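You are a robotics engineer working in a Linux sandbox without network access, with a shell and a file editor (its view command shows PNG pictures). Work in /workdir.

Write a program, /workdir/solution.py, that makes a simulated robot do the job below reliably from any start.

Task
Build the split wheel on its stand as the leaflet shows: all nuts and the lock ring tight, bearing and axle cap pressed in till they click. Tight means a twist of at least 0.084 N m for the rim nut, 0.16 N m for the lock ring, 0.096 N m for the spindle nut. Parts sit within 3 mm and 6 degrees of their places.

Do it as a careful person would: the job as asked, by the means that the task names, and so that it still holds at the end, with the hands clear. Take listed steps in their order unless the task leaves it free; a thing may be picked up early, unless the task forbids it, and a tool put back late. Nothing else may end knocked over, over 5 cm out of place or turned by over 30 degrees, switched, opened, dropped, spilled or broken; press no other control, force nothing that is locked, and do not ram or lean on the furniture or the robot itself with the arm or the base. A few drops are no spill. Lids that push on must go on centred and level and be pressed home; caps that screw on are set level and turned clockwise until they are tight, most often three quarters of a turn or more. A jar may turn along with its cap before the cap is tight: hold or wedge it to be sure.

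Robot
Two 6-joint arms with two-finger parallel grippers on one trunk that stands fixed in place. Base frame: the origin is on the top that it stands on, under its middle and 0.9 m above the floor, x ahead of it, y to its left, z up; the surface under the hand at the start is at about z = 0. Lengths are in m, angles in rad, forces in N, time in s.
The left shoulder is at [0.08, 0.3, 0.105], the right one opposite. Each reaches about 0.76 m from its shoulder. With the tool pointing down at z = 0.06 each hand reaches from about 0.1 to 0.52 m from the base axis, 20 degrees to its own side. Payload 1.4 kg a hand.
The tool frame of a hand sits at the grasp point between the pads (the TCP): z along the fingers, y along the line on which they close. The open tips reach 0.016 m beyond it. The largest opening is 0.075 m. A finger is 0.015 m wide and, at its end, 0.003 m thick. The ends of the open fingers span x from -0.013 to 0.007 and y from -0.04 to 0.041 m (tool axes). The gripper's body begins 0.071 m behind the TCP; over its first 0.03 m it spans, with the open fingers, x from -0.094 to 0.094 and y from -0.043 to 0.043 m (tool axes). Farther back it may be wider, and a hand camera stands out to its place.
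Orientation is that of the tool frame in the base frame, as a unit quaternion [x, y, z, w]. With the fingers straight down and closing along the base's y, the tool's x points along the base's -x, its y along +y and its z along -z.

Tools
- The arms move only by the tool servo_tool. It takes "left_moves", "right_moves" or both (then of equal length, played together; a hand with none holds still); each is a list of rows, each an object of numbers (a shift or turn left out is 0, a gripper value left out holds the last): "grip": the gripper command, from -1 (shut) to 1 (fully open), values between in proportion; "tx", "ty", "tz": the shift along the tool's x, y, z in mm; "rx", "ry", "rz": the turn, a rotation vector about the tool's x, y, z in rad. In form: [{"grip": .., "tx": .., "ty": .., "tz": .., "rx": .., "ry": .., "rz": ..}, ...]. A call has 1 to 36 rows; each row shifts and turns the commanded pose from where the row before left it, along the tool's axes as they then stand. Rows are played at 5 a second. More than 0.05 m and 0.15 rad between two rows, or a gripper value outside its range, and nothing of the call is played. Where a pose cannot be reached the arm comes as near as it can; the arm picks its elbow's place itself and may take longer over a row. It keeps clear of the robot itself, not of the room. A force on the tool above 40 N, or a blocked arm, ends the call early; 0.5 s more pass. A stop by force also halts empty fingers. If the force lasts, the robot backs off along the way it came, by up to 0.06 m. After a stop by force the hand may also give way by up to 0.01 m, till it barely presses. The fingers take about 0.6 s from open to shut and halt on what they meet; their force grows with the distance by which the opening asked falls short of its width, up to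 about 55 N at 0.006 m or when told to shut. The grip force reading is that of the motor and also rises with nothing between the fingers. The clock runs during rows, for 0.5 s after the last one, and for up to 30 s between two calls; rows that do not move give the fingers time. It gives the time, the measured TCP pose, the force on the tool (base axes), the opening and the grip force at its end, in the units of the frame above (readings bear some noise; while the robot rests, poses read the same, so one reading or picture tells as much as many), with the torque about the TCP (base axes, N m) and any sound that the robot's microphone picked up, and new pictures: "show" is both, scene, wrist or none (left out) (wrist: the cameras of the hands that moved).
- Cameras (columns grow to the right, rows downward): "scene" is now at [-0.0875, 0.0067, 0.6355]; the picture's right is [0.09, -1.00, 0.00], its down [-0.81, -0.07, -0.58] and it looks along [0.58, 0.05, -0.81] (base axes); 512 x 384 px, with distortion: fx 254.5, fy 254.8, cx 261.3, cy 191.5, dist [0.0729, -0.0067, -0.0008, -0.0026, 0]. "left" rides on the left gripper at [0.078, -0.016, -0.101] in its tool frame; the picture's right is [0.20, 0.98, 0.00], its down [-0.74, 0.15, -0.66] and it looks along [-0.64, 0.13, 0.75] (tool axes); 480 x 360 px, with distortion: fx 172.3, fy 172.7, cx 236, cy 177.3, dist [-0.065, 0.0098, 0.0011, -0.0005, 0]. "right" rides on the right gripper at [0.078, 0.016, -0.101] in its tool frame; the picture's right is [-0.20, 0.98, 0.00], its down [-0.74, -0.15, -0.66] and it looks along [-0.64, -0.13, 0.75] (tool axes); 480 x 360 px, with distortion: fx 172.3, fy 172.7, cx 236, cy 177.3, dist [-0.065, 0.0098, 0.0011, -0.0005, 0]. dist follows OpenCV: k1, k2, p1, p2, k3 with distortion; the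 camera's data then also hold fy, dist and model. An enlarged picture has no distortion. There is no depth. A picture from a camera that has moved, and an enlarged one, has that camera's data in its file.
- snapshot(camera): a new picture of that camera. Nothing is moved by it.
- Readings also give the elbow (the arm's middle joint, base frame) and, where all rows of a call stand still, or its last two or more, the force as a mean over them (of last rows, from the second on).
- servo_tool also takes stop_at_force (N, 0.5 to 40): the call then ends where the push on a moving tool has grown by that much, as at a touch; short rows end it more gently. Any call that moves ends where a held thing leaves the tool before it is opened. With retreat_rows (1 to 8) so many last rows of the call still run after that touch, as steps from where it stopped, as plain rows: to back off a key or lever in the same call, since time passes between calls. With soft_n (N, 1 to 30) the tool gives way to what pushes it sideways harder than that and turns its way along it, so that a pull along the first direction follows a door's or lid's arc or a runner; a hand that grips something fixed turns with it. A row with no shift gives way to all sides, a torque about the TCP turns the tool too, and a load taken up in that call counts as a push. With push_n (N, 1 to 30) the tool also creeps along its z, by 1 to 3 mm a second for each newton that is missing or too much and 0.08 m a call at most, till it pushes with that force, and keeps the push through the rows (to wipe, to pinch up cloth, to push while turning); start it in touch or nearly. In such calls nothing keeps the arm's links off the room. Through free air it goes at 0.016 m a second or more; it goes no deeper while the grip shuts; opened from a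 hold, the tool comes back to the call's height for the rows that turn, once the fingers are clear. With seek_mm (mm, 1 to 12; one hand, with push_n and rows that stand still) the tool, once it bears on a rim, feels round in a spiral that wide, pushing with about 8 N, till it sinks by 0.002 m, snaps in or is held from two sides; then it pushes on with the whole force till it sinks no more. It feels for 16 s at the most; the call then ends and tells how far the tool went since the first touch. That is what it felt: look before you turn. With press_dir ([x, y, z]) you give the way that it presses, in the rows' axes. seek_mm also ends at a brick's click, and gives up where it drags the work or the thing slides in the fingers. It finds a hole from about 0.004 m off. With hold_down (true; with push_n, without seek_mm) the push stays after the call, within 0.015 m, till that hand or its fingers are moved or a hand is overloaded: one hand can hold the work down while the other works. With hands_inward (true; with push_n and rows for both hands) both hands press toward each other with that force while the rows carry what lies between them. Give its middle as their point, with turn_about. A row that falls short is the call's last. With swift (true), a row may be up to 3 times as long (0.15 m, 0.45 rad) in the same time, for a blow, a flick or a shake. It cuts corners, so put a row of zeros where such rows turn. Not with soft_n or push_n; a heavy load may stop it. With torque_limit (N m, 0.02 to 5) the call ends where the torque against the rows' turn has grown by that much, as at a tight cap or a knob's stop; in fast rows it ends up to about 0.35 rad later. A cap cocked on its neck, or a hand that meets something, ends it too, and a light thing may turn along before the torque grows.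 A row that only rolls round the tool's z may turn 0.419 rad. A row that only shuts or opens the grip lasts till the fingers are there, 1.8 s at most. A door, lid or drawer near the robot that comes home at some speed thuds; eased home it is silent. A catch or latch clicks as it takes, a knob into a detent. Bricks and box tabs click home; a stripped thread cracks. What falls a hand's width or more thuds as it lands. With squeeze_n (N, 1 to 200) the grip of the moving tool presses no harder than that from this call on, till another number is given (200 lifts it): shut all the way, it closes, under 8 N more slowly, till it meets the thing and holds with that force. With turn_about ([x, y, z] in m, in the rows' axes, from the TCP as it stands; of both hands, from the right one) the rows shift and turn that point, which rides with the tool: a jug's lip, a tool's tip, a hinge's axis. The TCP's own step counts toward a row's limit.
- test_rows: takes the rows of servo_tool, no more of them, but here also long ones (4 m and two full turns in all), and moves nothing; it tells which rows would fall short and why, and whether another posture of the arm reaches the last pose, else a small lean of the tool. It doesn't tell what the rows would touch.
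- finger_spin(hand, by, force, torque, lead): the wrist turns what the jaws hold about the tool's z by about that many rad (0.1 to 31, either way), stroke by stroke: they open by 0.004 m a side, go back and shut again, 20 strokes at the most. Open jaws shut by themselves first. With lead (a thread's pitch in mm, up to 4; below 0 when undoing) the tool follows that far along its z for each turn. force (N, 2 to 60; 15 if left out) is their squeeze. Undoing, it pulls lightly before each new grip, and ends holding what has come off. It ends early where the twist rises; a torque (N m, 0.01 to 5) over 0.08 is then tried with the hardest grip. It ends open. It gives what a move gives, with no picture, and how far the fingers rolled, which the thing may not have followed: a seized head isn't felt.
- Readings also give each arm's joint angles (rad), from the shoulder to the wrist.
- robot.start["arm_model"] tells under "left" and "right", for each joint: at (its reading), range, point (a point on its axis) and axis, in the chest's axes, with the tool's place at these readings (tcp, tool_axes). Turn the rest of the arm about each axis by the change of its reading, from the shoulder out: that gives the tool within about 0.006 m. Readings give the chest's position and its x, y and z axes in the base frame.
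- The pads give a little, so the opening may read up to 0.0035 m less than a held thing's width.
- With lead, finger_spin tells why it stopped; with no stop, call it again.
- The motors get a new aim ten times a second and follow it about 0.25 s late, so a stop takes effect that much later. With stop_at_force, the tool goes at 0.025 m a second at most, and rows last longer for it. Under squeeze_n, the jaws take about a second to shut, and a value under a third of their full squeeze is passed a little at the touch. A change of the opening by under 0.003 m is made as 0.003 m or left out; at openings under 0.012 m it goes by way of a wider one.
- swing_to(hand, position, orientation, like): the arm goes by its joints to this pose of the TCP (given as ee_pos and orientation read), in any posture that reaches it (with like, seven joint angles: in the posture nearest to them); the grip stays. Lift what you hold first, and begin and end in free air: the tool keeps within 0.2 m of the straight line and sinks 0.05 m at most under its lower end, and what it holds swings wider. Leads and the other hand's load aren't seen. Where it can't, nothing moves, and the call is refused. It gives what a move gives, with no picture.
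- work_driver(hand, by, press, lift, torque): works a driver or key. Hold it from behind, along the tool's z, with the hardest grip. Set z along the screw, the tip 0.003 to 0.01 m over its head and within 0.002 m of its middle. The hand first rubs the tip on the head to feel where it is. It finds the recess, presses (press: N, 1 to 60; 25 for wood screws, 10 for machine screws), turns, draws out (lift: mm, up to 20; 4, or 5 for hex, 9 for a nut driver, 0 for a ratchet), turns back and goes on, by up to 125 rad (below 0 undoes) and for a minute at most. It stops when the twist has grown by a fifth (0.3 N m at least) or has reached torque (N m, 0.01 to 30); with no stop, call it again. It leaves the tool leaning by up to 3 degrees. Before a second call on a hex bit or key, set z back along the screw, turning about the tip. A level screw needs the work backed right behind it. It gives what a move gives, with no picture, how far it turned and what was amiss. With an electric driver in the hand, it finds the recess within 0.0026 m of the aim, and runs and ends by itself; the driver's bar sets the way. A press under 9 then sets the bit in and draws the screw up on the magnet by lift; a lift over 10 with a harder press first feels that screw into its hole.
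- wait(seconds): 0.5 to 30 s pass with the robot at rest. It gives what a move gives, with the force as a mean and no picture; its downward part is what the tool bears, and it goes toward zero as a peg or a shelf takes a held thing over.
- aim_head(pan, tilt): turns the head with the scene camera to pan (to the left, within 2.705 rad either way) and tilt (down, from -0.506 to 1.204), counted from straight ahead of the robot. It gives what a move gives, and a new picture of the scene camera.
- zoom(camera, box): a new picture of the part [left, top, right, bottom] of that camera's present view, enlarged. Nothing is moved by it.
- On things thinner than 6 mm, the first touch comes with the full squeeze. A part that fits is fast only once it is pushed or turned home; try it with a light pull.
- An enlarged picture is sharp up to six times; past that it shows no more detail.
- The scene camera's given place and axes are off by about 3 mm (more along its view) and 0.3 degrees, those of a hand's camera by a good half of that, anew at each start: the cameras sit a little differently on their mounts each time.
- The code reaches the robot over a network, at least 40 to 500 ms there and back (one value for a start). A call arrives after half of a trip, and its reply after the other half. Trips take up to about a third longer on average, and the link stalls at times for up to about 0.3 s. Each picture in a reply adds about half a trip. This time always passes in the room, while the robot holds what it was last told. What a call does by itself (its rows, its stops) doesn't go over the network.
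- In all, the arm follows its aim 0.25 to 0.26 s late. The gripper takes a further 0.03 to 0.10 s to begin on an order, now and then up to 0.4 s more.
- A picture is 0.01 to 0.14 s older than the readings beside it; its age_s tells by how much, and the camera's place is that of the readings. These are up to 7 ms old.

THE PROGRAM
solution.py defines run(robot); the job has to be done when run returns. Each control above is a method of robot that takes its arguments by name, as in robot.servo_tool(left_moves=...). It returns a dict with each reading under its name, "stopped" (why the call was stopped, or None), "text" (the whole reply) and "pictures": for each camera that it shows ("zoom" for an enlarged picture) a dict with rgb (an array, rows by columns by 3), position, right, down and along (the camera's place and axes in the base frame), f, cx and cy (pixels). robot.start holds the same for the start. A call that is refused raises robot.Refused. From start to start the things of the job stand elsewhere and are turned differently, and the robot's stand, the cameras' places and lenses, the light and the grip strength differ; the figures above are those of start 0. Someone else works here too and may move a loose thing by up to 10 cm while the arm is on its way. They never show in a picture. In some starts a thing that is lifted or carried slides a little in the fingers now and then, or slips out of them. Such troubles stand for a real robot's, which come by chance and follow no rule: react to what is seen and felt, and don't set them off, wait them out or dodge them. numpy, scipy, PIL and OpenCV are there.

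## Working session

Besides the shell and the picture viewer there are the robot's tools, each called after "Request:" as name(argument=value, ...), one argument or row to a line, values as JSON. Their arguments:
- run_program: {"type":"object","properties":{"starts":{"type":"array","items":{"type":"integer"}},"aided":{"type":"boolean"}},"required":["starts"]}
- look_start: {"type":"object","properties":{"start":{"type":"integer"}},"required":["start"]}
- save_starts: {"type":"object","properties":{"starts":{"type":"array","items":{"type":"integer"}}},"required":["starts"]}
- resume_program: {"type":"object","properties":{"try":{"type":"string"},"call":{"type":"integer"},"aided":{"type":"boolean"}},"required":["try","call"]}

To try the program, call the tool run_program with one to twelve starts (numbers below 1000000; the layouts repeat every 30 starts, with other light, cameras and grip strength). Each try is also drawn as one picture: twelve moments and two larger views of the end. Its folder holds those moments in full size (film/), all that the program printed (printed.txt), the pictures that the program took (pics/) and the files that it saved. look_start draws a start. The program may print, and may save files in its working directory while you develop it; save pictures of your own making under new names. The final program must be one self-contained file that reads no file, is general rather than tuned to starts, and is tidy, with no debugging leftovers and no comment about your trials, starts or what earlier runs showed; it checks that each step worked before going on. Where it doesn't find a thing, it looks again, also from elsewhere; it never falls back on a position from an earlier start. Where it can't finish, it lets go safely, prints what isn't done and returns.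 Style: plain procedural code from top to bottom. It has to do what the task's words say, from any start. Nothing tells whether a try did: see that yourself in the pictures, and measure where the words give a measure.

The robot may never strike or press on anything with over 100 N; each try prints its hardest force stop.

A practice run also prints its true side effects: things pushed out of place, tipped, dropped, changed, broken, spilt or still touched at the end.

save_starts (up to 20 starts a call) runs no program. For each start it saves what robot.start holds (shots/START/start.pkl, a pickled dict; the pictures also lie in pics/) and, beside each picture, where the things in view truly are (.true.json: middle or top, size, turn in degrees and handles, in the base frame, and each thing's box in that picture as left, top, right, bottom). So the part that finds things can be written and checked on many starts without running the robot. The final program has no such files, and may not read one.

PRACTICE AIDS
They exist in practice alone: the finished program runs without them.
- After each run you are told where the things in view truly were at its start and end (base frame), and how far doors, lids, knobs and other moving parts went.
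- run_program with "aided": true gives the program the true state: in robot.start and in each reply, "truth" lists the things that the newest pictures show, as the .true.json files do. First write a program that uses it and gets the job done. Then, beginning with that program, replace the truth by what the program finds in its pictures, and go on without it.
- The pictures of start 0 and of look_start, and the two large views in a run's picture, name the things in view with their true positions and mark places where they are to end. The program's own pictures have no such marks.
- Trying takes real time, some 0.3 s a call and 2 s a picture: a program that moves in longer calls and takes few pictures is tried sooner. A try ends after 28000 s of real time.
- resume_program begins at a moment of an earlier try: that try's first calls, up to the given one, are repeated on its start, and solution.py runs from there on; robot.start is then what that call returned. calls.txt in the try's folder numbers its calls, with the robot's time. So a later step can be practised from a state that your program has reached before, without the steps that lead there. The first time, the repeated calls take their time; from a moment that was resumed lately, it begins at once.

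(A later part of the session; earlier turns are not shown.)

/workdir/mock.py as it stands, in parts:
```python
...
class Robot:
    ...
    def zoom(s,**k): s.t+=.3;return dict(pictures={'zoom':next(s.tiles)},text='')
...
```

Request:
run_program(
  starts=[131,211,213,214,215,216,217,218,222,224,225,226],
)

```text
start 131: the program ran to its end; ended at 1660 s after 753 calls; force stops 0; side effects: none; picture: runs/026_start131/film.png
truly, at the start (base frame, m): solid tyre middle [0.324, 0.294, 0.028], turned -90.0 degrees; outer rim middle [0.352, -0.178, 0.019], turned -90.0 degrees; rim washer middle [0.272, 0.422, 0.019], turned -90.0 degrees; rim washer middle [0.312, 0.422, 0.019], turned -90.0 degrees; rim washer middle [0.352, 0.422, 0.019], turned -90.0 degrees; disc spacer middle [0.244, -0.01, 0.013], turned -90.0 degrees; brake rotor middle [0.262, -0.279, 0.024], turned -90.0 degrees; spacer tube middle [0.24, -0.158, 0.028], turned -90.0 degrees; axle spacer middle [0.308, -0.07, 0.014], turned -90.0 degrees; wide washer middle [0.23, 0.176, 0.02], turned -90.0 degrees; rim nut middle [0.36, -0.018, 0.014], turned -90.0 degrees; rim nut middle [0.36, -0.062, 0.014], turned -90.0 degrees; rim nut middle [0.402, -0.018, 0.014], turned -90.0 degrees; rim nut middle [0.402, -0.062, 0.014], turned -90.0 degrees; lock ring middle [0.244, -0.08, 0.014], turned -90.0 degrees; hub bearing middle [0.308, -0.022, 0.013], turned -90.0 degrees
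truly, at the end (base frame, m): solid tyre middle [0.314, 0.093, 0.047], turned -105.0 degrees; outer rim middle [0.314, 0.093, 0.069], turned -91.0 degrees; rim washer middle [0.35, 0.127, 0.069], turned -125.0 degrees; rim washer middle [0.278, 0.058, 0.069], turned -167.0 degrees; rim washer middle [0.279, 0.128, 0.069], turned -91.0 degrees; brake rotor middle [0.314, 0.092, 0.091], turned -30.0 degrees; axle spacer middle [0.314, 0.093, 0.11], turned -60.0 degrees; wide washer middle [0.313, 0.093, 0.117], turned -104.0 degrees; rim nut middle [0.35, 0.127, 0.075], turned -124.0 degrees; rim nut middle [0.278, 0.057, 0.075], turned -105.0 degrees; lock ring middle [0.314, 0.092, 0.1], turned -67.0 degrees; hub bearing middle [0.314, 0.092, 0.101], turned -1.0 degrees; spindle nut middle [0.314, 0.092, 0.123], turned 90.0 degrees; axle cap middle [0.314, 0.092, 0.135], turned -75.0 degrees; wheel hub bearing middle [0.26, -0.56, 0.041], slid to 0.0 (shut 0.0, open 0.007); wheel hub middle [0.26, -0.56, 0.019], turned 0.0 degrees
truly, parts that move: wheel hub bearing slides from 0 (shut) to 7 (open) mm: 0 at the start, 0 to 0 on the way, 0 at the end
Trouble with the tyre: it slipped out of the fingers.
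Fitted the tyre.
Fitted the outer rim.
Trouble with the rim washer: it slipped out of the fingers.
Trouble with the rim washer: it slipped out of the fingers.
Fitted the rim washer.
Fitted the rim washer.
Fitted the rim washer.
Fitted the rim washer.
Fitted the rim nut, tight at 0.26 N m.
Fitted the rim nut, tight at 0.26 N m.
Fitted the rim nut, tight at 0.32 N m.
Fitted the rim nut, tight at 0.26 N m.
Fitted the disc spacer.
Fitted the brake rotor.
Fitted the lock ring, tight at 0.62 N m.
Trouble with the spacer tube: it slipped out of the fingers.
Fitted the spacer tube.
Fitted the hub bearing, with a click.
Fitted the axle spacer.
Fitted the wide washer.
Fitted the spindle nut, tight at 0.44 N m.
Fitted the axle cap, with a click.

start 211: the program ran to its end; ended at 1474 s after 781 calls; force stops 0; side effects: none; picture: runs/026_start211/film.png
truly, at the start (base frame, m): solid tyre middle [0.324, 0.294, 0.028], turned -90.0 degrees; outer rim middle [0.352, -0.178, 0.019], turned -90.0 degrees; rim washer middle [0.272, 0.422, 0.019], turned -90.0 degrees; rim washer middle [0.312, 0.422, 0.019], turned -90.0 degrees; rim washer middle [0.352, 0.422, 0.019], turned -90.0 degrees; disc spacer middle [0.244, -0.01, 0.013], turned -90.0 degrees; brake rotor middle [0.262, -0.279, 0.024], turned -90.0 degrees; spacer tube middle [0.24, -0.158, 0.028], turned -90.0 degrees; axle spacer middle [0.308, -0.07, 0.014], turned -90.0 degrees; wide washer middle [0.23, 0.176, 0.02], turned -90.0 degrees; rim nut middle [0.36, -0.018, 0.014], turned -90.0 degrees; rim nut middle [0.36, -0.062, 0.014], turned -90.0 degrees; rim nut middle [0.402, -0.018, 0.014], turned -90.0 degrees; rim nut middle [0.402, -0.062, 0.014], turned -90.0 degrees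; lock ring middle [0.244, -0.08, 0.014], turned -90.0 degrees; hub bearing middle [0.308, -0.022, 0.013], turned -90.0 degrees
truly, at the end (base frame, m): solid tyre middle [0.314, 0.092, 0.047], turned -89.0 degrees; outer rim middle [0.314, 0.093, 0.069], turned -90.0 degrees; rim washer middle [0.279, 0.128, 0.069], turned -92.0 degrees; rim washer middle [0.279, 0.058, 0.069], turned -166.0 degrees; rim washer middle [0.35, 0.127, 0.069], turned -167.0 degrees; brake rotor middle [0.314, 0.093, 0.09], turned -92.0 degrees; axle spacer middle [0.313, 0.093, 0.11], turned -75.0 degrees; wide washer middle [0.314, 0.093, 0.117], turned -120.0 degrees; rim nut middle [0.278, 0.057, 0.075], turned -6.0 degrees; rim nut middle [0.279, 0.128, 0.075], turned -123.0 degrees; rim nut middle [0.35, 0.127, 0.075], turned -122.0 degrees; lock ring middle [0.314, 0.092, 0.1], turned -39.0 degrees; hub bearing middle [0.314, 0.092, 0.101], turned -121.0 degrees; spindle nut middle [0.314, 0.092, 0.123], turned 75.0 degrees; axle cap middle [0.314, 0.092, 0.135], turned -91.0 degrees; wheel hub bearing middle [0.26, -0.56, 0.041], slid to 0.0 (shut 0.0, open 0.007)
truly, parts that move: wheel hub bearing slides from 0 (shut) to 7 (open) mm: 0 at the start, 0 to 0 on the way, 0 at the end
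Fitted the tyre.
Fitted the outer rim.
Fitted the rim washer.
Fitted the rim washer.
Fitted the rim washer.
Fitted the rim washer.
Fitted the rim nut, tight at 0.27 N m.
Fitted the rim nut, tight at 0.37 N m.
Fitted the rim nut, tight at 0.29 N m.
Fitted the rim nut, tight at 0.29 N m.
Fitted the disc spacer.
Fitted the brake rotor.
Fitted the lock ring, tight at 0.68 N m.
Fitted the spacer tube.
Fitted the hub bearing, with a click.
Fitted the axle spacer.
Fitted the wide washer.
Fitted the spindle nut, tight at 0.51 N m.
Fitted the axle cap, with a click.

start 213: the program ran to its end; ended at 1723 s after 842 calls; force stops 0; side effects: none; picture: runs/026_start213/film.png
truly, at the start (base frame, m): solid tyre middle [0.324, 0.294, 0.028], turned -90.0 degrees; outer rim middle [0.352, -0.178, 0.019], turned -90.0 degrees; rim washer middle [0.272, 0.422, 0.019], turned -90.0 degrees; rim washer middle [0.312, 0.422, 0.019], turned -90.0 degrees; rim washer middle [0.352, 0.422, 0.019], turned -90.0 degrees; disc spacer middle [0.244, -0.01, 0.013], turned -90.0 degrees; brake rotor middle [0.262, -0.279, 0.024], turned -90.0 degrees; spacer tube middle [0.24, -0.158, 0.028], turned -90.0 degrees; axle spacer middle [0.308, -0.07, 0.014], turned -90.0 degrees; wide washer middle [0.23, 0.176, 0.02], turned -90.0 degrees; rim nut middle [0.36, -0.062, 0.014], turned -90.0 degrees; rim nut middle [0.402, -0.018, 0.014], turned -90.0 degrees; rim nut middle [0.402, -0.062, 0.014], turned -90.0 degrees; lock ring middle [0.244, -0.08, 0.014], turned -90.0 degrees; hub bearing middle [0.308, -0.022, 0.013], turned -90.0 degrees; spindle nut middle [0.219, 0.114, 0.014], turned -90.0 degrees
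truly, at the end (base frame, m): solid tyre middle [0.314, 0.093, 0.047], turned -88.0 degrees; outer rim middle [0.314, 0.092, 0.069], turned -91.0 degrees; rim washer middle [0.278, 0.058, 0.069], turned -167.0 degrees; rim washer middle [0.35, 0.127, 0.069], turned -167.0 degrees; rim washer middle [0.28, 0.128, 0.069], turned -91.0 degrees; brake rotor middle [0.315, 0.092, 0.091], turned -31.0 degrees; axle spacer middle [0.314, 0.093, 0.11], turned -74.0 degrees; wide washer middle [0.314, 0.093, 0.117], turned -120.0 degrees; rim nut middle [0.278, 0.058, 0.075], turned -18.0 degrees; rim nut middle [0.35, 0.127, 0.075], turned -117.0 degrees; lock ring middle [0.314, 0.092, 0.1], turned -55.0 degrees; hub bearing middle [0.314, 0.092, 0.101], turned -119.0 degrees; spindle nut middle [0.314, 0.092, 0.123], turned 74.0 degrees; axle cap middle [0.314, 0.092, 0.135], turned -90.0 degrees; wheel hub bearing middle [0.26, -0.56, 0.041], slid to 0.0 (shut 0.0, open 0.007); wheel hub bearing middle [0.32, -0.47, 0.041], slid to 0.0 (shut 0.0, open 0.007)
truly, parts that move: wheel hub bearing slides from 0 (shut) to 7 (open) mm: 0 at the start, 0 to 0 on the way, 0 at the end
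Fitted the tyre.
Fitted the outer rim.
Fitted the rim washer.
Fitted the rim washer.
Fitted the rim washer.
Fitted the rim washer.
Fitted the rim nut, tight at 0.34 N m.
Fitted the rim nut, tight at 0.27 N m.
Trouble with the rim nut: it is not where it was.
Fitted the rim nut, tight at 0.27 N m.
Fitted the rim nut, tight at 0.34 N m.
Fitted the disc spacer.
Fitted the brake rotor.
Fitted the lock ring, tight at 0.50 N m.
Fitted the spacer tube.
Fitted the hub bearing, with a click.
Fitted the axle spacer.
Fitted the wide washer.
Fitted the spindle nut, tight at 0.47 N m.
Fitted the axle cap, with a click.

start 214: the program ran to its end; ended at 1815 s after 793 calls; force stops 0; side effects: none; picture: runs/026_start214/film.png
truly, at the start (base frame, m): solid tyre middle [0.324, 0.294, 0.028], turned -90.0 degrees; outer rim middle [0.352, -0.178, 0.019], turned -90.0 degrees; rim washer middle [0.272, 0.422, 0.019], turned -90.0 degrees; rim washer middle [0.312, 0.422, 0.019], turned -90.0 degrees; rim washer middle [0.352, 0.422, 0.019], turned -90.0 degrees; rim washer middle [0.392, 0.422, 0.019], turned -90.0 degrees; disc spacer middle [0.244, -0.01, 0.013], turned -90.0 degrees; brake rotor middle [0.262, -0.279, 0.024], turned -90.0 degrees; spacer tube middle [0.24, -0.158, 0.028], turned -90.0 degrees; axle spacer middle [0.308, -0.07, 0.014], turned -90.0 degrees; wide washer middle [0.23, 0.176, 0.02], turned -90.0 degrees; rim nut middle [0.36, -0.062, 0.014], turned -90.0 degrees; rim nut middle [0.402, -0.018, 0.014], turned -90.0 degrees; rim nut middle [0.402, -0.062, 0.014], turned -90.0 degrees; lock ring middle [0.244, -0.08, 0.014], turned -90.0 degrees; hub bearing middle [0.308, -0.022, 0.013], turned -90.0 degrees
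truly, at the end (base frame, m): solid tyre middle [0.314, 0.093, 0.047], turned -121.0 degrees; outer rim middle [0.314, 0.092, 0.069], turned -91.0 degrees; rim washer middle [0.349, 0.057, 0.069], turned 134.0 degrees; rim washer middle [0.278, 0.058, 0.069], turned -167.0 degrees; rim washer middle [0.35, 0.127, 0.069], turned -150.0 degrees; rim washer middle [0.279, 0.128, 0.069], turned -120.0 degrees; brake rotor middle [0.314, 0.092, 0.09], turned -30.0 degrees; axle spacer middle [0.314, 0.093, 0.11], turned -75.0 degrees; wide washer middle [0.314, 0.093, 0.117], turned -75.0 degrees; rim nut middle [0.35, 0.127, 0.075], turned 4.0 degrees; rim nut middle [0.279, 0.128, 0.075], turned -118.0 degrees; rim nut middle [0.349, 0.057, 0.075], turned -37.0 degrees; lock ring middle [0.314, 0.092, 0.1], turned -55.0 degrees; hub bearing middle [0.314, 0.092, 0.101], turned -123.0 degrees; spindle nut middle [0.314, 0.092, 0.123], turned 15.0 degrees; axle cap middle [0.314, 0.092, 0.135], turned -90.0 degrees
Fitted the tyre.
Fitted the outer rim.
Fitted the rim washer.
Fitted the rim washer.
Fitted the rim washer.
Fitted the rim washer.
Fitted the rim nut, tight at 0.29 N m.
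Fitted the rim nut, tight at 0.42 N m.
Fitted the rim nut, tight at 0.28 N m.
Fitted the rim nut, tight at 0.34 N m.
Fitted the disc spacer.
Fitted the brake rotor.
Fitted the lock ring, tight at 0.56 N m.
Fitted the spacer tube.
Fitted the hub bearing, with a click.
Fitted the axle spacer.
Fitted the wide washer.
Fitted the spindle nut, tight at 0.55 N m.
Fitted the axle cap, with a click.

start 215: the program ran to its end; ended at 1388 s after 760 calls; force stops 0; side effects: none; picture: runs/026_start215/film.png
truly, at the start (base frame, m): solid tyre middle [0.324, 0.294, 0.028], turned -90.0 degrees; outer rim middle [0.352, -0.178, 0.019], turned -90.0 degrees; rim washer middle [0.272, 0.422, 0.019], turned -90.0 degrees; rim washer middle [0.312, 0.422, 0.019], turned -90.0 degrees; rim washer middle [0.352, 0.422, 0.019], turned -90.0 degrees; disc spacer middle [0.244, -0.01, 0.013], turned -90.0 degrees; brake rotor middle [0.262, -0.279, 0.024], turned -90.0 degrees; spacer tube middle [0.24, -0.158, 0.028], turned -90.0 degrees; axle spacer middle [0.308, -0.07, 0.014], turned -90.0 degrees; wide washer middle [0.23, 0.176, 0.02], turned -90.0 degrees; rim nut middle [0.36, -0.062, 0.014], turned -90.0 degrees; rim nut middle [0.402, -0.018, 0.014], turned -90.0 degrees; rim nut middle [0.402, -0.062, 0.014], turned -90.0 degrees; lock ring middle [0.244, -0.08, 0.014], turned -90.0 degrees; hub bearing middle [0.308, -0.022, 0.013], turned -90.0 degrees; spindle nut middle [0.219, 0.114, 0.014], turned -90.0 degrees
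truly, at the end (base frame, m): solid tyre middle [0.314, 0.093, 0.047], turned -121.0 degrees; outer rim middle [0.314, 0.093, 0.069], turned -91.0 degrees; rim washer middle [0.35, 0.127, 0.069], turned -167.0 degrees; rim washer middle [0.348, 0.057, 0.069], turned -167.0 degrees; rim washer middle [0.279, 0.128, 0.069], turned -87.0 degrees; brake rotor middle [0.314, 0.092, 0.09], turned -30.0 degrees; axle spacer middle [0.314, 0.093, 0.11], turned -75.0 degrees; wide washer middle [0.314, 0.093, 0.117], turned -75.0 degrees; rim nut middle [0.278, 0.057, 0.075], turned -117.0 degrees; rim nut middle [0.35, 0.127, 0.075], turned -117.0 degrees; lock ring middle [0.314, 0.092, 0.1], turned -22.0 degrees; hub bearing middle [0.314, 0.092, 0.101], turned -134.0 degrees; spindle nut middle [0.314, 0.092, 0.123], turned 15.0 degrees; axle cap middle [0.314, 0.092, 0.135], turned -90.0 degrees; wheel hub bearing middle [0.26, -0.56, 0.041], slid to 0.0 (shut 0.0, open 0.007); wheel hub middle [0.26, -0.56, 0.019], turned 0.0 degrees
truly, parts that move: wheel hub bearing slides from 0 (shut) to 7 (open) mm: 0 at the start, 0 to 0 on the way, 0 at the end
Fitted the tyre.
Fitted the outer rim.
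Fitted the rim washer.
Fitted the rim washer.
Fitted the rim washer.
Fitted the rim washer.
Fitted the rim nut, tight at 0.30 N m.
Fitted the rim nut, tight at 0.43 N m.
Fitted the rim nut, tight at 0.27 N m.
Fitted the rim nut, tight at 0.31 N m.
Fitted the disc spacer.
Fitted the brake rotor.
Fitted the lock ring, tight at 0.51 N m.
Fitted the spacer tube.
Fitted the hub bearing, with a click.
Fitted the axle spacer.
Fitted the wide washer.
Fitted the spindle nut, tight at 0.34 N m.
Fitted the axle cap, with a click.

start 216: the program ran to its end; ended at 1557 s after 748 calls; force stops 0; side effects: none; picture: runs/026_start216/film.png
truly, at the start (base frame, m): solid tyre middle [0.324, 0.294, 0.028], turned -90.0 degrees; outer rim middle [0.352, -0.178, 0.019], turned -90.0 degrees; rim washer middle [0.272, 0.422, 0.019], turned -90.0 degrees; rim washer middle [0.312, 0.422, 0.019], turned -90.0 degrees; rim washer middle [0.352, 0.422, 0.019], turned -90.0 degrees; rim washer middle [0.392, 0.422, 0.019], turned -90.0 degrees; disc spacer middle [0.244, -0.01, 0.013], turned -90.0 degrees; brake rotor middle [0.262, -0.279, 0.024], turned -90.0 degrees; spacer tube middle [0.24, -0.158, 0.028], turned -90.0 degrees; axle spacer middle [0.308, -0.07, 0.014], turned -90.0 degrees; wide washer middle [0.23, 0.176, 0.02], turned -90.0 degrees; rim nut middle [0.36, -0.018, 0.014], turned -90.0 degrees; rim nut middle [0.36, -0.062, 0.014], turned -90.0 degrees; rim nut middle [0.402, -0.018, 0.014], turned -90.0 degrees; rim nut middle [0.402, -0.062, 0.014], turned -90.0 degrees; lock ring middle [0.244, -0.08, 0.014], turned -90.0 degrees
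truly, at the end (base frame, m): solid tyre middle [0.313, 0.092, 0.047], turned -88.0 degrees; outer rim middle [0.314, 0.093, 0.069], turned -91.0 degrees; rim washer middle [0.279, 0.058, 0.069], turned 178.0 degrees; rim washer middle [0.349, 0.057, 0.069], turned 163.0 degrees; rim washer middle [0.35, 0.128, 0.069], turned -151.0 degrees; rim washer middle [0.279, 0.128, 0.069], turned -121.0 degrees; brake rotor middle [0.314, 0.092, 0.091], turned -92.0 degrees; axle spacer middle [0.314, 0.093, 0.11], turned -75.0 degrees; wide washer middle [0.314, 0.093, 0.117], turned -45.0 degrees; rim nut middle [0.278, 0.058, 0.075], turned -119.0 degrees; rim nut middle [0.35, 0.127, 0.075], turned -120.0 degrees; lock ring middle [0.314, 0.092, 0.1], turned -67.0 degrees; hub bearing middle [0.314, 0.092, 0.101], turned -120.0 degrees; spindle nut middle [0.314, 0.092, 0.123], turned 75.0 degrees; axle cap middle [0.314, 0.092, 0.135], turned -90.0 degrees; wheel hub bearing middle [0.26, -0.56, 0.041], slid to 0.0 (shut 0.0, open 0.007)
truly, parts that move: wheel hub bearing slides from 0 (shut) to 7 (open) mm: 0 at the start, 0 to 0 on the way, 0 at the end
Fitted the tyre.
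Fitted the outer rim.
Fitted the rim washer.
Fitted the rim washer.
Fitted the rim washer.
Fitted the rim washer.
Fitted the rim nut, tight at 0.28 N m.
Fitted the rim nut, tight at 0.27 N m.
Fitted the rim nut, tight at 0.28 N m.
Fitted the rim nut, tight at 0.27 N m.
Fitted the disc spacer.
Fitted the brake rotor.
Fitted the lock ring, tight at 0.45 N m.
Fitted the spacer tube.
Fitted the hub bearing, with a click.
Fitted the axle spacer.
Fitted the wide washer.
Fitted the spindle nut, tight at 0.48 N m.
Fitted the axle cap, with a click.

start 217: the program ran to its end; ended at 1661 s after 830 calls; force stops 0; side effects: none; picture: runs/026_start217/film.png
truly, at the start (base frame, m): solid tyre middle [0.324, 0.294, 0.028], turned -90.0 degrees; outer rim middle [0.352, -0.178, 0.019], turned -90.0 degrees; rim washer middle [0.272, 0.422, 0.019], turned -90.0 degrees; rim washer middle [0.312, 0.422, 0.019], turned -90.0 degrees; rim washer middle [0.352, 0.422, 0.019], turned -90.0 degrees; rim washer middle [0.392, 0.422, 0.019], turned -90.0 degrees; disc spacer middle [0.244, -0.01, 0.013], turned -90.0 degrees; brake rotor middle [0.262, -0.279, 0.024], turned -90.0 degrees; spacer tube middle [0.24, -0.158, 0.028], turned -90.0 degrees; axle spacer middle [0.308, -0.07, 0.014], turned -90.0 degrees; wide washer middle [0.23, 0.176, 0.02], turned -90.0 degrees; rim nut middle [0.36, -0.062, 0.014], turned -90.0 degrees; rim nut middle [0.402, -0.018, 0.014], turned -90.0 degrees; rim nut middle [0.402, -0.062, 0.014], turned -90.0 degrees; lock ring middle [0.244, -0.08, 0.014], turned -90.0 degrees; hub bearing middle [0.308, -0.022, 0.013], turned -90.0 degrees
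truly, at the end (base frame, m): solid tyre middle [0.314, 0.092, 0.047], turned -122.0 degrees; outer rim middle [0.314, 0.093, 0.069], turned -91.0 degrees; rim washer middle [0.278, 0.057, 0.069], turned -166.0 degrees; rim washer middle [0.35, 0.127, 0.069], turned -150.0 degrees; rim washer middle [0.28, 0.128, 0.069], turned -77.0 degrees; rim washer middle [0.349, 0.057, 0.069], turned 118.0 degrees; brake rotor middle [0.314, 0.092, 0.091], turned -91.0 degrees; axle spacer middle [0.313, 0.092, 0.11], turned -76.0 degrees; wide washer middle [0.314, 0.093, 0.117], turned -75.0 degrees; rim nut middle [0.35, 0.127, 0.075], turned -37.0 degrees; rim nut middle [0.349, 0.057, 0.075], turned -86.0 degrees; rim nut middle [0.278, 0.058, 0.075], turned -119.0 degrees; lock ring middle [0.314, 0.092, 0.1], turned -62.0 degrees; hub bearing middle [0.314, 0.092, 0.101], turned -119.0 degrees; spindle nut middle [0.314, 0.092, 0.123], turned 75.0 degrees; axle cap middle [0.314, 0.092, 0.135], turned -100.0 degrees
Trouble with the tyre: it is not where it was.
Fitted the tyre.
Fitted the outer rim.
Fitted the rim washer.
Fitted the rim washer.
Fitted the rim washer.
Fitted the rim washer.
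Fitted the rim nut, tight at 0.26 N m.
Fitted the rim nut, tight at 0.40 N m.
Fitted the rim nut, tight at 0.34 N m.
Fitted the rim nut, tight at 0.31 N m.
Fitted the disc spacer.
Trouble with the brake rotor: it slipped out of the fingers.
Fitted the brake rotor.
Fitted the lock ring, tight at 0.57 N m.
Fitted the spacer tube.
Fitted the hub bearing, with a click.
Fitted the axle spacer.
Fitted the wide washer.
Fitted the spindle nut, tight at 0.49 N m.
Fitted the axle cap, with a click.

start 218: the program ran to its end; ended at 1609 s after 771 calls; force stops 0; side effects: none; picture: runs/026_start218/film.png
truly, at the start (base frame, m): solid tyre middle [0.324, 0.294, 0.028], turned -90.0 degrees; outer rim middle [0.352, -0.178, 0.019], turned -90.0 degrees; rim washer middle [0.272, 0.422, 0.019], turned -90.0 degrees; rim washer middle [0.312, 0.422, 0.019], turned -90.0 degrees; rim washer middle [0.352, 0.422, 0.019], turned -90.0 degrees; disc spacer middle [0.244, -0.01, 0.013], turned -90.0 degrees; brake rotor middle [0.262, -0.279, 0.024], turned -90.0 degrees; spacer tube middle [0.24, -0.158, 0.028], turned -90.0 degrees; axle spacer middle [0.308, -0.07, 0.014], turned -90.0 degrees; wide washer middle [0.23, 0.176, 0.02], turned -90.0 degrees; rim nut middle [0.36, -0.062, 0.014], turned -90.0 degrees; rim nut middle [0.402, -0.018, 0.014], turned -90.0 degrees; rim nut middle [0.402, -0.062, 0.014], turned -90.0 degrees; lock ring middle [0.244, -0.08, 0.014], turned -90.0 degrees; hub bearing middle [0.308, -0.022, 0.013], turned -90.0 degrees; spindle nut middle [0.219, 0.114, 0.014], turned -90.0 degrees
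truly, at the end (base frame, m): solid tyre middle [0.314, 0.093, 0.047], turned -87.0 degrees; outer rim middle [0.314, 0.093, 0.069], turned -91.0 degrees; rim washer middle [0.28, 0.128, 0.069], turned -92.0 degrees; rim washer middle [0.349, 0.127, 0.069], turned -168.0 degrees; rim washer middle [0.279, 0.058, 0.069], turned -167.0 degrees; brake rotor middle [0.315, 0.092, 0.091], turned -30.0 degrees; axle spacer middle [0.314, 0.093, 0.11], turned -75.0 degrees; wide washer middle [0.315, 0.092, 0.117], turned -105.0 degrees; rim nut middle [0.278, 0.058, 0.075], turned -118.0 degrees; rim nut middle [0.35, 0.127, 0.075], turned -116.0 degrees; lock ring middle [0.314, 0.092, 0.1], turned -37.0 degrees; hub bearing middle [0.314, 0.092, 0.101], turned -120.0 degrees; spindle nut middle [0.314, 0.092, 0.123], turned 75.0 degrees; axle cap middle [0.314, 0.092, 0.135], turned -90.0 degrees; wheel hub bearing middle [0.26, -0.56, 0.041], slid to 0.0 (shut 0.0, open 0.007); wheel hub middle [0.26, -0.56, 0.019], turned 0.0 degrees
truly, parts that move: wheel hub bearing slides from 0 (shut) to 7 (open) mm: 0 at the start, 0 to 0 on the way, 0 at the end
Fitted the tyre.
Fitted the outer rim.
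Fitted the rim washer.
Fitted the rim washer.
Fitted the rim washer.
Fitted the rim washer.
Fitted the rim nut, tight at 0.26 N m.
Fitted the rim nut, tight at 0.36 N m.
Fitted the rim nut, tight at 0.26 N m.
Fitted the rim nut, tight at 0.34 N m.
Fitted the disc spacer.
Fitted the brake rotor.
Fitted the lock ring, tight at 0.61 N m.
Fitted the spacer tube.
Fitted the hub bearing, with a click.
Fitted the axle spacer.
Fitted the wide washer.
Fitted the spindle nut, tight at 0.30 N m.
Fitted the axle cap, with a click.

start 222: the program ran to its end; ended at 1524 s after 790 calls; force stops 0; side effects: none; picture: runs/026_start222/film.png
truly, at the start (base frame, m): solid tyre middle [0.324, 0.294, 0.028], turned -90.0 degrees; outer rim middle [0.352, -0.178, 0.019], turned -90.0 degrees; rim washer middle [0.272, 0.422, 0.019], turned -90.0 degrees; rim washer middle [0.312, 0.422, 0.019], turned -90.0 degrees; rim washer middle [0.352, 0.422, 0.019], turned -90.0 degrees; disc spacer middle [0.244, -0.01, 0.013], turned -90.0 degrees; brake rotor middle [0.262, -0.279, 0.024], turned -90.0 degrees; spacer tube middle [0.24, -0.158, 0.028], turned -90.0 degrees; axle spacer middle [0.308, -0.07, 0.014], turned -90.0 degrees; wide washer middle [0.23, 0.176, 0.02], turned -90.0 degrees; rim nut middle [0.36, -0.062, 0.014], turned -90.0 degrees; rim nut middle [0.402, -0.018, 0.014], turned -90.0 degrees; rim nut middle [0.402, -0.062, 0.014], turned -90.0 degrees; lock ring middle [0.244, -0.08, 0.014], turned -90.0 degrees; hub bearing middle [0.308, -0.022, 0.013], turned -90.0 degrees; spindle nut middle [0.219, 0.114, 0.014], turned -90.0 degrees
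truly, at the end (base frame, m): solid tyre middle [0.314, 0.092, 0.047], turned -122.0 degrees; outer rim middle [0.314, 0.093, 0.069], turned -91.0 degrees; rim washer middle [0.35, 0.127, 0.069], turned -166.0 degrees; rim washer middle [0.279, 0.128, 0.069], turned -90.0 degrees; rim washer middle [0.348, 0.057, 0.069], turned -180.0 degrees; brake rotor middle [0.314, 0.093, 0.09], turned -91.0 degrees; axle spacer middle [0.314, 0.093, 0.11], turned -76.0 degrees; wide washer middle [0.314, 0.093, 0.117], turned -122.0 degrees; rim nut middle [0.35, 0.127, 0.075], turned -17.0 degrees; rim nut middle [0.279, 0.128, 0.075], turned -124.0 degrees; rim nut middle [0.349, 0.057, 0.075], turned -20.0 degrees; lock ring middle [0.314, 0.092, 0.1], turned -51.0 degrees; hub bearing middle [0.314, 0.092, 0.101], turned -113.0 degrees; spindle nut middle [0.314, 0.092, 0.123], turned 75.0 degrees; axle cap middle [0.314, 0.092, 0.135], turned -90.0 degrees; wheel hub bearing middle [0.26, -0.56, 0.041], slid to 0.0 (shut 0.0, open 0.007)
truly, parts that move: wheel hub bearing slides from 0 (shut) to 7 (open) mm: 0 at the start, 0 to 0 on the way, 0 at the end
Fitted the tyre.
Fitted the outer rim.
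Fitted the rim washer.
Fitted the rim washer.
Fitted the rim washer.
Fitted the rim washer.
Fitted the rim nut, tight at 0.29 N m.
Fitted the rim nut, tight at 0.32 N m.
Fitted the rim nut, tight at 0.32 N m.
Fitted the rim nut, tight at 0.33 N m.
Fitted the disc spacer.
Fitted the brake rotor.
Fitted the lock ring, tight at 0.51 N m.
Fitted the spacer tube.
Trouble with the hub bearing: it slipped out of the fingers.
Fitted the hub bearing, with a click.
Fitted the axle spacer.
Fitted the wide washer.
Fitted the spindle nut, tight at 0.62 N m.
Fitted the axle cap, with a click.

start 224: the program ran to its end; ended at 1559 s after 825 calls; force stops 0; side effects: none; picture: runs/026_start224/film.png
truly, at the start (base frame, m): solid tyre middle [0.324, 0.294, 0.028], turned -90.0 degrees; outer rim middle [0.352, -0.178, 0.019], turned -90.0 degrees; rim washer middle [0.272, 0.422, 0.019], turned -90.0 degrees; rim washer middle [0.312, 0.422, 0.019], turned -90.0 degrees; rim washer middle [0.352, 0.422, 0.019], turned -90.0 degrees; rim washer middle [0.392, 0.422, 0.019], turned -90.0 degrees; disc spacer middle [0.244, -0.01, 0.013], turned -90.0 degrees; brake rotor middle [0.262, -0.279, 0.024], turned -90.0 degrees; spacer tube middle [0.24, -0.158, 0.028], turned -90.0 degrees; axle spacer middle [0.308, -0.07, 0.014], turned -90.0 degrees; wide washer middle [0.23, 0.176, 0.02], turned -90.0 degrees; rim nut middle [0.36, -0.062, 0.014], turned -90.0 degrees; rim nut middle [0.402, -0.018, 0.014], turned -90.0 degrees; rim nut middle [0.402, -0.062, 0.014], turned -90.0 degrees; lock ring middle [0.244, -0.08, 0.014], turned -90.0 degrees; hub bearing middle [0.308, -0.022, 0.013], turned -90.0 degrees
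truly, at the end (base frame, m): solid tyre middle [0.314, 0.093, 0.047], turned -121.0 degrees; outer rim middle [0.314, 0.092, 0.069], turned -91.0 degrees; rim washer middle [0.35, 0.127, 0.069], turned -167.0 degrees; rim washer middle [0.279, 0.058, 0.069], turned -172.0 degrees; rim washer middle [0.349, 0.057, 0.069], turned 178.0 degrees; rim washer middle [0.279, 0.128, 0.069], turned -121.0 degrees; brake rotor middle [0.315, 0.093, 0.091], turned -30.0 degrees; axle spacer middle [0.315, 0.093, 0.11], turned -76.0 degrees; wide washer middle [0.314, 0.092, 0.117], turned -90.0 degrees; rim nut middle [0.35, 0.127, 0.075], turned -15.0 degrees; rim nut middle [0.279, 0.128, 0.075], turned -114.0 degrees; rim nut middle [0.349, 0.056, 0.075], turned -32.0 degrees; lock ring middle [0.314, 0.092, 0.1], turned -54.0 degrees; hub bearing middle [0.314, 0.092, 0.101], turned -119.0 degrees; spindle nut middle [0.314, 0.092, 0.123], turned 74.0 degrees; axle cap middle [0.314, 0.092, 0.135], turned -90.0 degrees
Fitted the tyre.
Fitted the outer rim.
Fitted the rim washer.
Fitted the rim washer.
Fitted the rim washer.
Fitted the rim washer.
Fitted the rim nut, tight at 0.38 N m.
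Fitted the rim nut, tight at 0.28 N m.
Fitted the rim nut, tight at 0.28 N m.
Fitted the rim nut, tight at 0.29 N m.
Fitted the disc spacer.
Fitted the brake rotor.
Fitted the lock ring, tight at 0.74 N m.
Fitted the spacer tube.
Fitted the hub bearing, with a click.
Fitted the axle spacer.
Fitted the wide washer.
Fitted the spindle nut, tight at 0.66 N m.
Fitted the axle cap, with a click.

start 225: the program ran to its end; ended at 1604 s after 756 calls; force stops 0; side effects: none; picture: runs/026_start225/film.png
truly, at the start (base frame, m): solid tyre middle [0.324, 0.294, 0.028], turned -90.0 degrees; outer rim middle [0.352, -0.178, 0.019], turned -90.0 degrees; rim washer middle [0.272, 0.422, 0.019], turned -90.0 degrees; rim washer middle [0.312, 0.422, 0.019], turned -90.0 degrees; rim washer middle [0.352, 0.422, 0.019], turned -90.0 degrees; rim washer middle [0.392, 0.422, 0.019], turned -90.0 degrees; disc spacer middle [0.244, -0.01, 0.013], turned -90.0 degrees; brake rotor middle [0.262, -0.279, 0.024], turned -90.0 degrees; spacer tube middle [0.24, -0.158, 0.028], turned -90.0 degrees; axle spacer middle [0.308, -0.07, 0.014], turned -90.0 degrees; wide washer middle [0.23, 0.176, 0.02], turned -90.0 degrees; rim nut middle [0.36, -0.018, 0.014], turned -90.0 degrees; rim nut middle [0.36, -0.062, 0.014], turned -90.0 degrees; rim nut middle [0.402, -0.018, 0.014], turned -90.0 degrees; rim nut middle [0.402, -0.062, 0.014], turned -90.0 degrees; lock ring middle [0.244, -0.08, 0.014], turned -90.0 degrees
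truly, at the end (base frame, m): solid tyre middle [0.314, 0.093, 0.047], turned -102.0 degrees; outer rim middle [0.314, 0.093, 0.069], turned -91.0 degrees; rim washer middle [0.28, 0.128, 0.069], turned -91.0 degrees; rim washer middle [0.348, 0.057, 0.069], turned -167.0 degrees; rim washer middle [0.35, 0.127, 0.069], turned -149.0 degrees; rim washer middle [0.278, 0.057, 0.069], turned 153.0 degrees; brake rotor middle [0.315, 0.093, 0.091], turned -30.0 degrees; axle spacer middle [0.314, 0.093, 0.11], turned -59.0 degrees; wide washer middle [0.314, 0.093, 0.117], turned -120.0 degrees; rim nut middle [0.35, 0.127, 0.075], turned -44.0 degrees; rim nut middle [0.349, 0.057, 0.075], turned -84.0 degrees; rim nut middle [0.278, 0.058, 0.075], turned -112.0 degrees; lock ring middle [0.314, 0.092, 0.1], turned -36.0 degrees; hub bearing middle [0.314, 0.092, 0.101], turned -118.0 degrees; spindle nut middle [0.314, 0.092, 0.123], turned 15.0 degrees; axle cap middle [0.314, 0.092, 0.135], turned -89.0 degrees
Fitted the tyre.
Fitted the outer rim.
Fitted the rim washer.
Fitted the rim washer.
Fitted the rim washer.
Fitted the rim washer.
Fitted the rim nut, tight at 0.35 N m.
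Fitted the rim nut, tight at 0.26 N m.
Fitted the rim nut, tight at 0.31 N m.
Fitted the rim nut, tight at 0.30 N m.
Fitted the disc spacer.
Trouble with the brake rotor: it slipped out of the fingers.
Fitted the brake rotor.
Fitted the lock ring, tight at 0.53 N m.
Fitted the spacer tube.
Fitted the hub bearing, with a click.
Fitted the axle spacer.
Fitted the wide washer.
Fitted the spindle nut, tight at 0.49 N m.
Fitted the axle cap, with a click.

start 226: the program ran to its end; ended at 1598 s after 798 calls; force stops 0; side effects: none; picture: runs/026_start226/film.png
truly, at the start (base frame, m): solid tyre middle [0.324, 0.294, 0.028], turned -90.0 degrees; outer rim middle [0.352, -0.178, 0.019], turned -90.0 degrees; rim washer middle [0.272, 0.422, 0.019], turned -90.0 degrees; rim washer middle [0.312, 0.422, 0.019], turned -90.0 degrees; rim washer middle [0.352, 0.422, 0.019], turned -90.0 degrees; disc spacer middle [0.244, -0.01, 0.013], turned -90.0 degrees; brake rotor middle [0.262, -0.279, 0.024], turned -90.0 degrees; spacer tube middle [0.24, -0.158, 0.028], turned -90.0 degrees; axle spacer middle [0.308, -0.07, 0.014], turned -90.0 degrees; wide washer middle [0.23, 0.176, 0.02], turned -90.0 degrees; rim nut middle [0.36, -0.062, 0.014], turned -90.0 degrees; rim nut middle [0.402, -0.018, 0.014], turned -90.0 degrees; rim nut middle [0.402, -0.062, 0.014], turned -90.0 degrees; lock ring middle [0.244, -0.08, 0.014], turned -90.0 degrees; hub bearing middle [0.308, -0.022, 0.013], turned -90.0 degrees; spindle nut middle [0.219, 0.114, 0.014], turned -90.0 degrees
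truly, at the end (base frame, m): solid tyre middle [0.314, 0.093, 0.047], turned -86.0 degrees; outer rim middle [0.314, 0.093, 0.069], turned -91.0 degrees; rim washer middle [0.279, 0.128, 0.069], turned -109.0 degrees; rim washer middle [0.35, 0.127, 0.069], turned -169.0 degrees; rim washer middle [0.278, 0.058, 0.069], turned -166.0 degrees; brake rotor middle [0.315, 0.093, 0.091], turned -31.0 degrees; axle spacer middle [0.314, 0.093, 0.11], turned -29.0 degrees; wide washer middle [0.314, 0.093, 0.117], turned -121.0 degrees; rim nut middle [0.35, 0.127, 0.075], turned -118.0 degrees; rim nut middle [0.278, 0.058, 0.075], turned -115.0 degrees; lock ring middle [0.314, 0.092, 0.1], turned -52.0 degrees; hub bearing middle [0.314, 0.092, 0.101], turned -119.0 degrees; spindle nut middle [0.314, 0.092, 0.123], turned 75.0 degrees; axle cap middle [0.314, 0.092, 0.135], turned -90.0 degrees; wheel hub bearing middle [0.26, -0.56, 0.041], slid to 0.0 (shut 0.0, open 0.007); wheel hub bearing middle [0.32, -0.47, 0.041], slid to 0.0 (shut 0.0, open 0.007)
truly, parts that move: wheel hub bearing slides from 0 (shut) to 7 (open) mm: 0 at the start, 0 to 0 on the way, 0 at the end
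Fitted the tyre.
Fitted the outer rim.
Fitted the rim washer.
Fitted the rim washer.
Trouble with the rim washer: it slipped out of the fingers.
Fitted the rim washer.
Fitted the rim washer.
Fitted the rim nut, tight at 0.42 N m.
Fitted the rim nut, tight at 0.34 N m.
Fitted the rim nut, tight at 0.36 N m.
Fitted the rim nut, tight at 0.27 N m.
Fitted the disc spacer.
Fitted the brake rotor.
Fitted the lock ring, tight at 0.41 N m.
Fitted the spacer tube.
Fitted the hub bearing, with a click.
Fitted the axle spacer.
Fitted the wide washer.
Fitted the spindle nut, tight at 0.54 N m.
Fitted the axle cap, with a click.
```

```bash
cd /workdir; cmp solution.py final_v3.py && echo same; ls runs/026_start211 runs/026_start211/film; python3 - <<'EOF'
from PIL import Image, ImageDraw
import glob
ims=[]
for s in [131,211,213,214,215,216,217,218,222,224,225,226]:
    f=sorted(glob.glob(f'/workdir/runs/026_start{s}/pics/*zoom.png'),key=lambda f:int(f.split('/')[-1].split('_')[0]))[-1]
    im=Image.open(f).convert('RGB').resize((400,300));ImageDraw.Draw(im).text((4,4),str(s),fill=(255,255,0));ims.append(im)
M=Image.new('RGB',(1600,900))
for k,i in enumerate(ims): M.paste(i,(k%4*400,k//4*300))
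M.save('/tmp/m.png')
EOF
```

```text
same
runs/026_start211:
calls.txt
film
film.png
pics
printed.txt
solution.py

runs/026_start211/film:
00_0s.png
01_48s.png
02_106s.png
03_159s.png
04_235s.png
05_336s.png
06_523s.png
07_721s.png
08_891s.png
09_1045s.png
10_1290s.png
11_1474s.png
```

View /workdir/runs/026_start131/film.png

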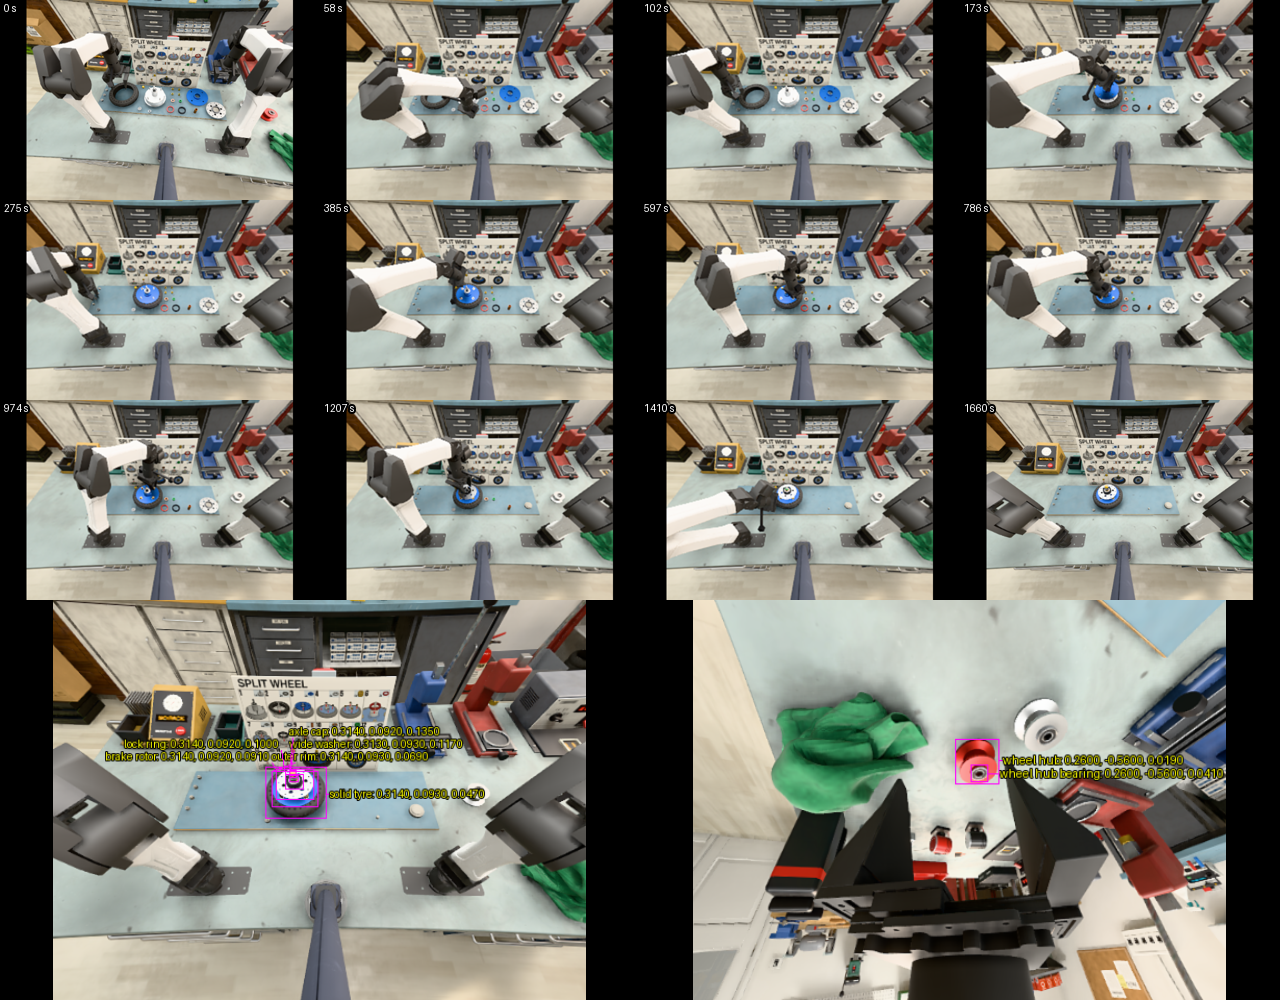

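View /tmp/m.png

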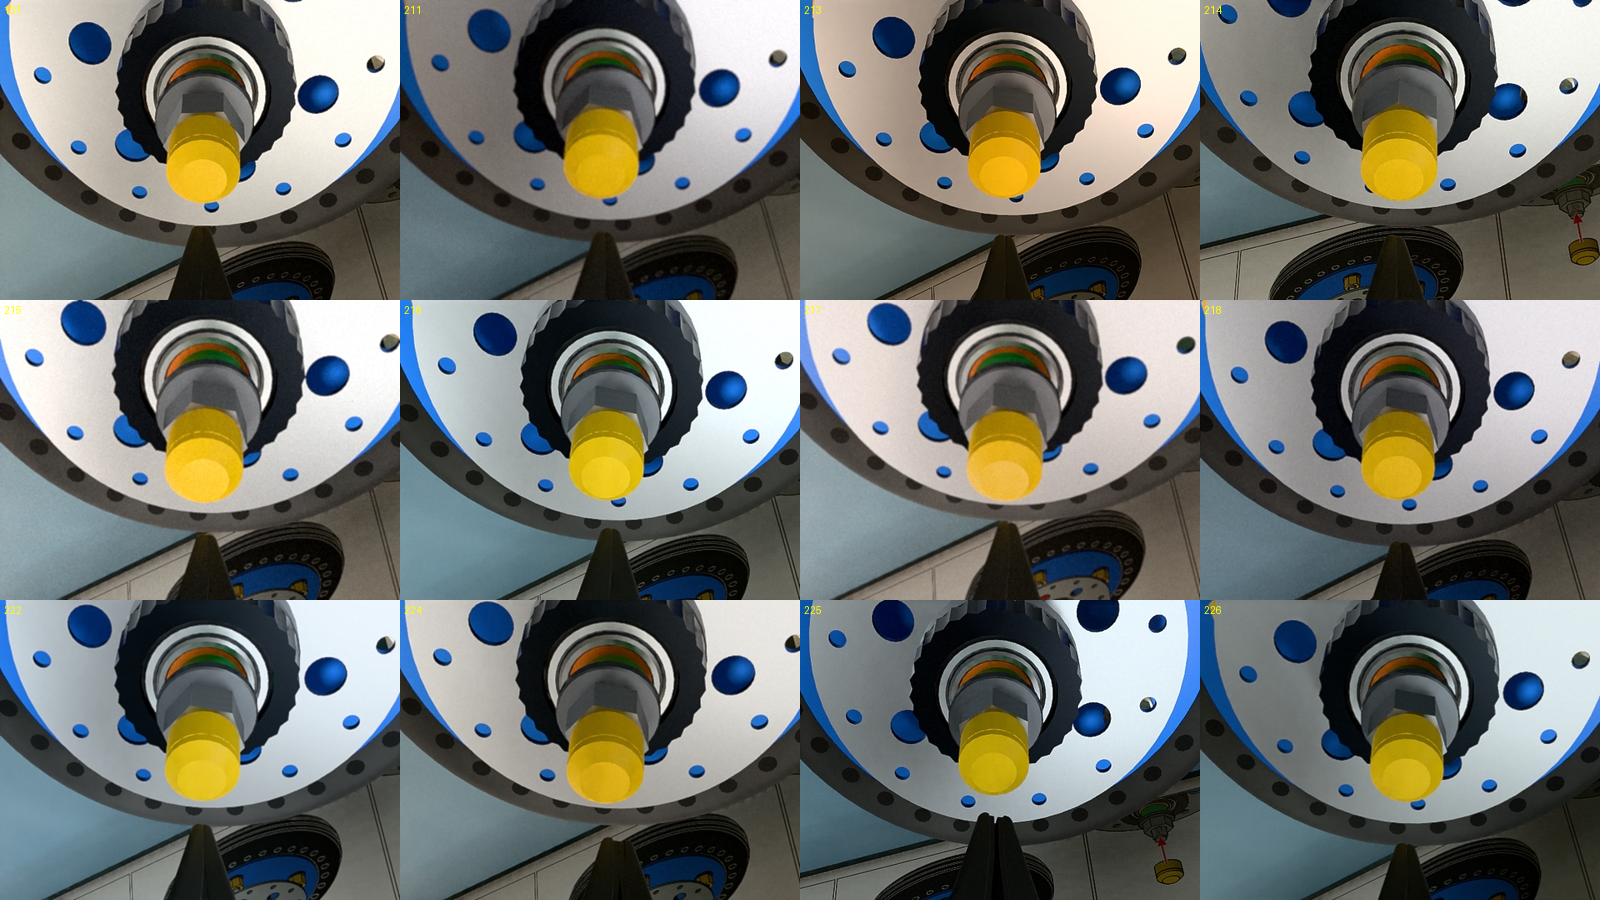

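```bash
cd /workdir; cmp solution.py final_v3.py && echo same; wc -l solution.py; python3 -m py_compile solution.py && echo compiles; ls runs | tail -15; ls runs/026_start211 runs/026_start211/film
```

```text
same
2328 solution.py
compiles
025_start2
025_start3
025_start7
026_start131
026_start211
026_start213
026_start214
026_start215
026_start216
026_start217
026_start218
026_start222
026_start224
026_start225
026_start226
runs/026_start211:
calls.txt
film
film.png
pics
printed.txt
solution.py

runs/026_start211/film:
00_0s.png
01_48s.png
02_106s.png
03_159s.png
04_235s.png
05_336s.png
06_523s.png
07_721s.png
08_891s.png
09_1045s.png
10_1290s.png
11_1474s.png
```

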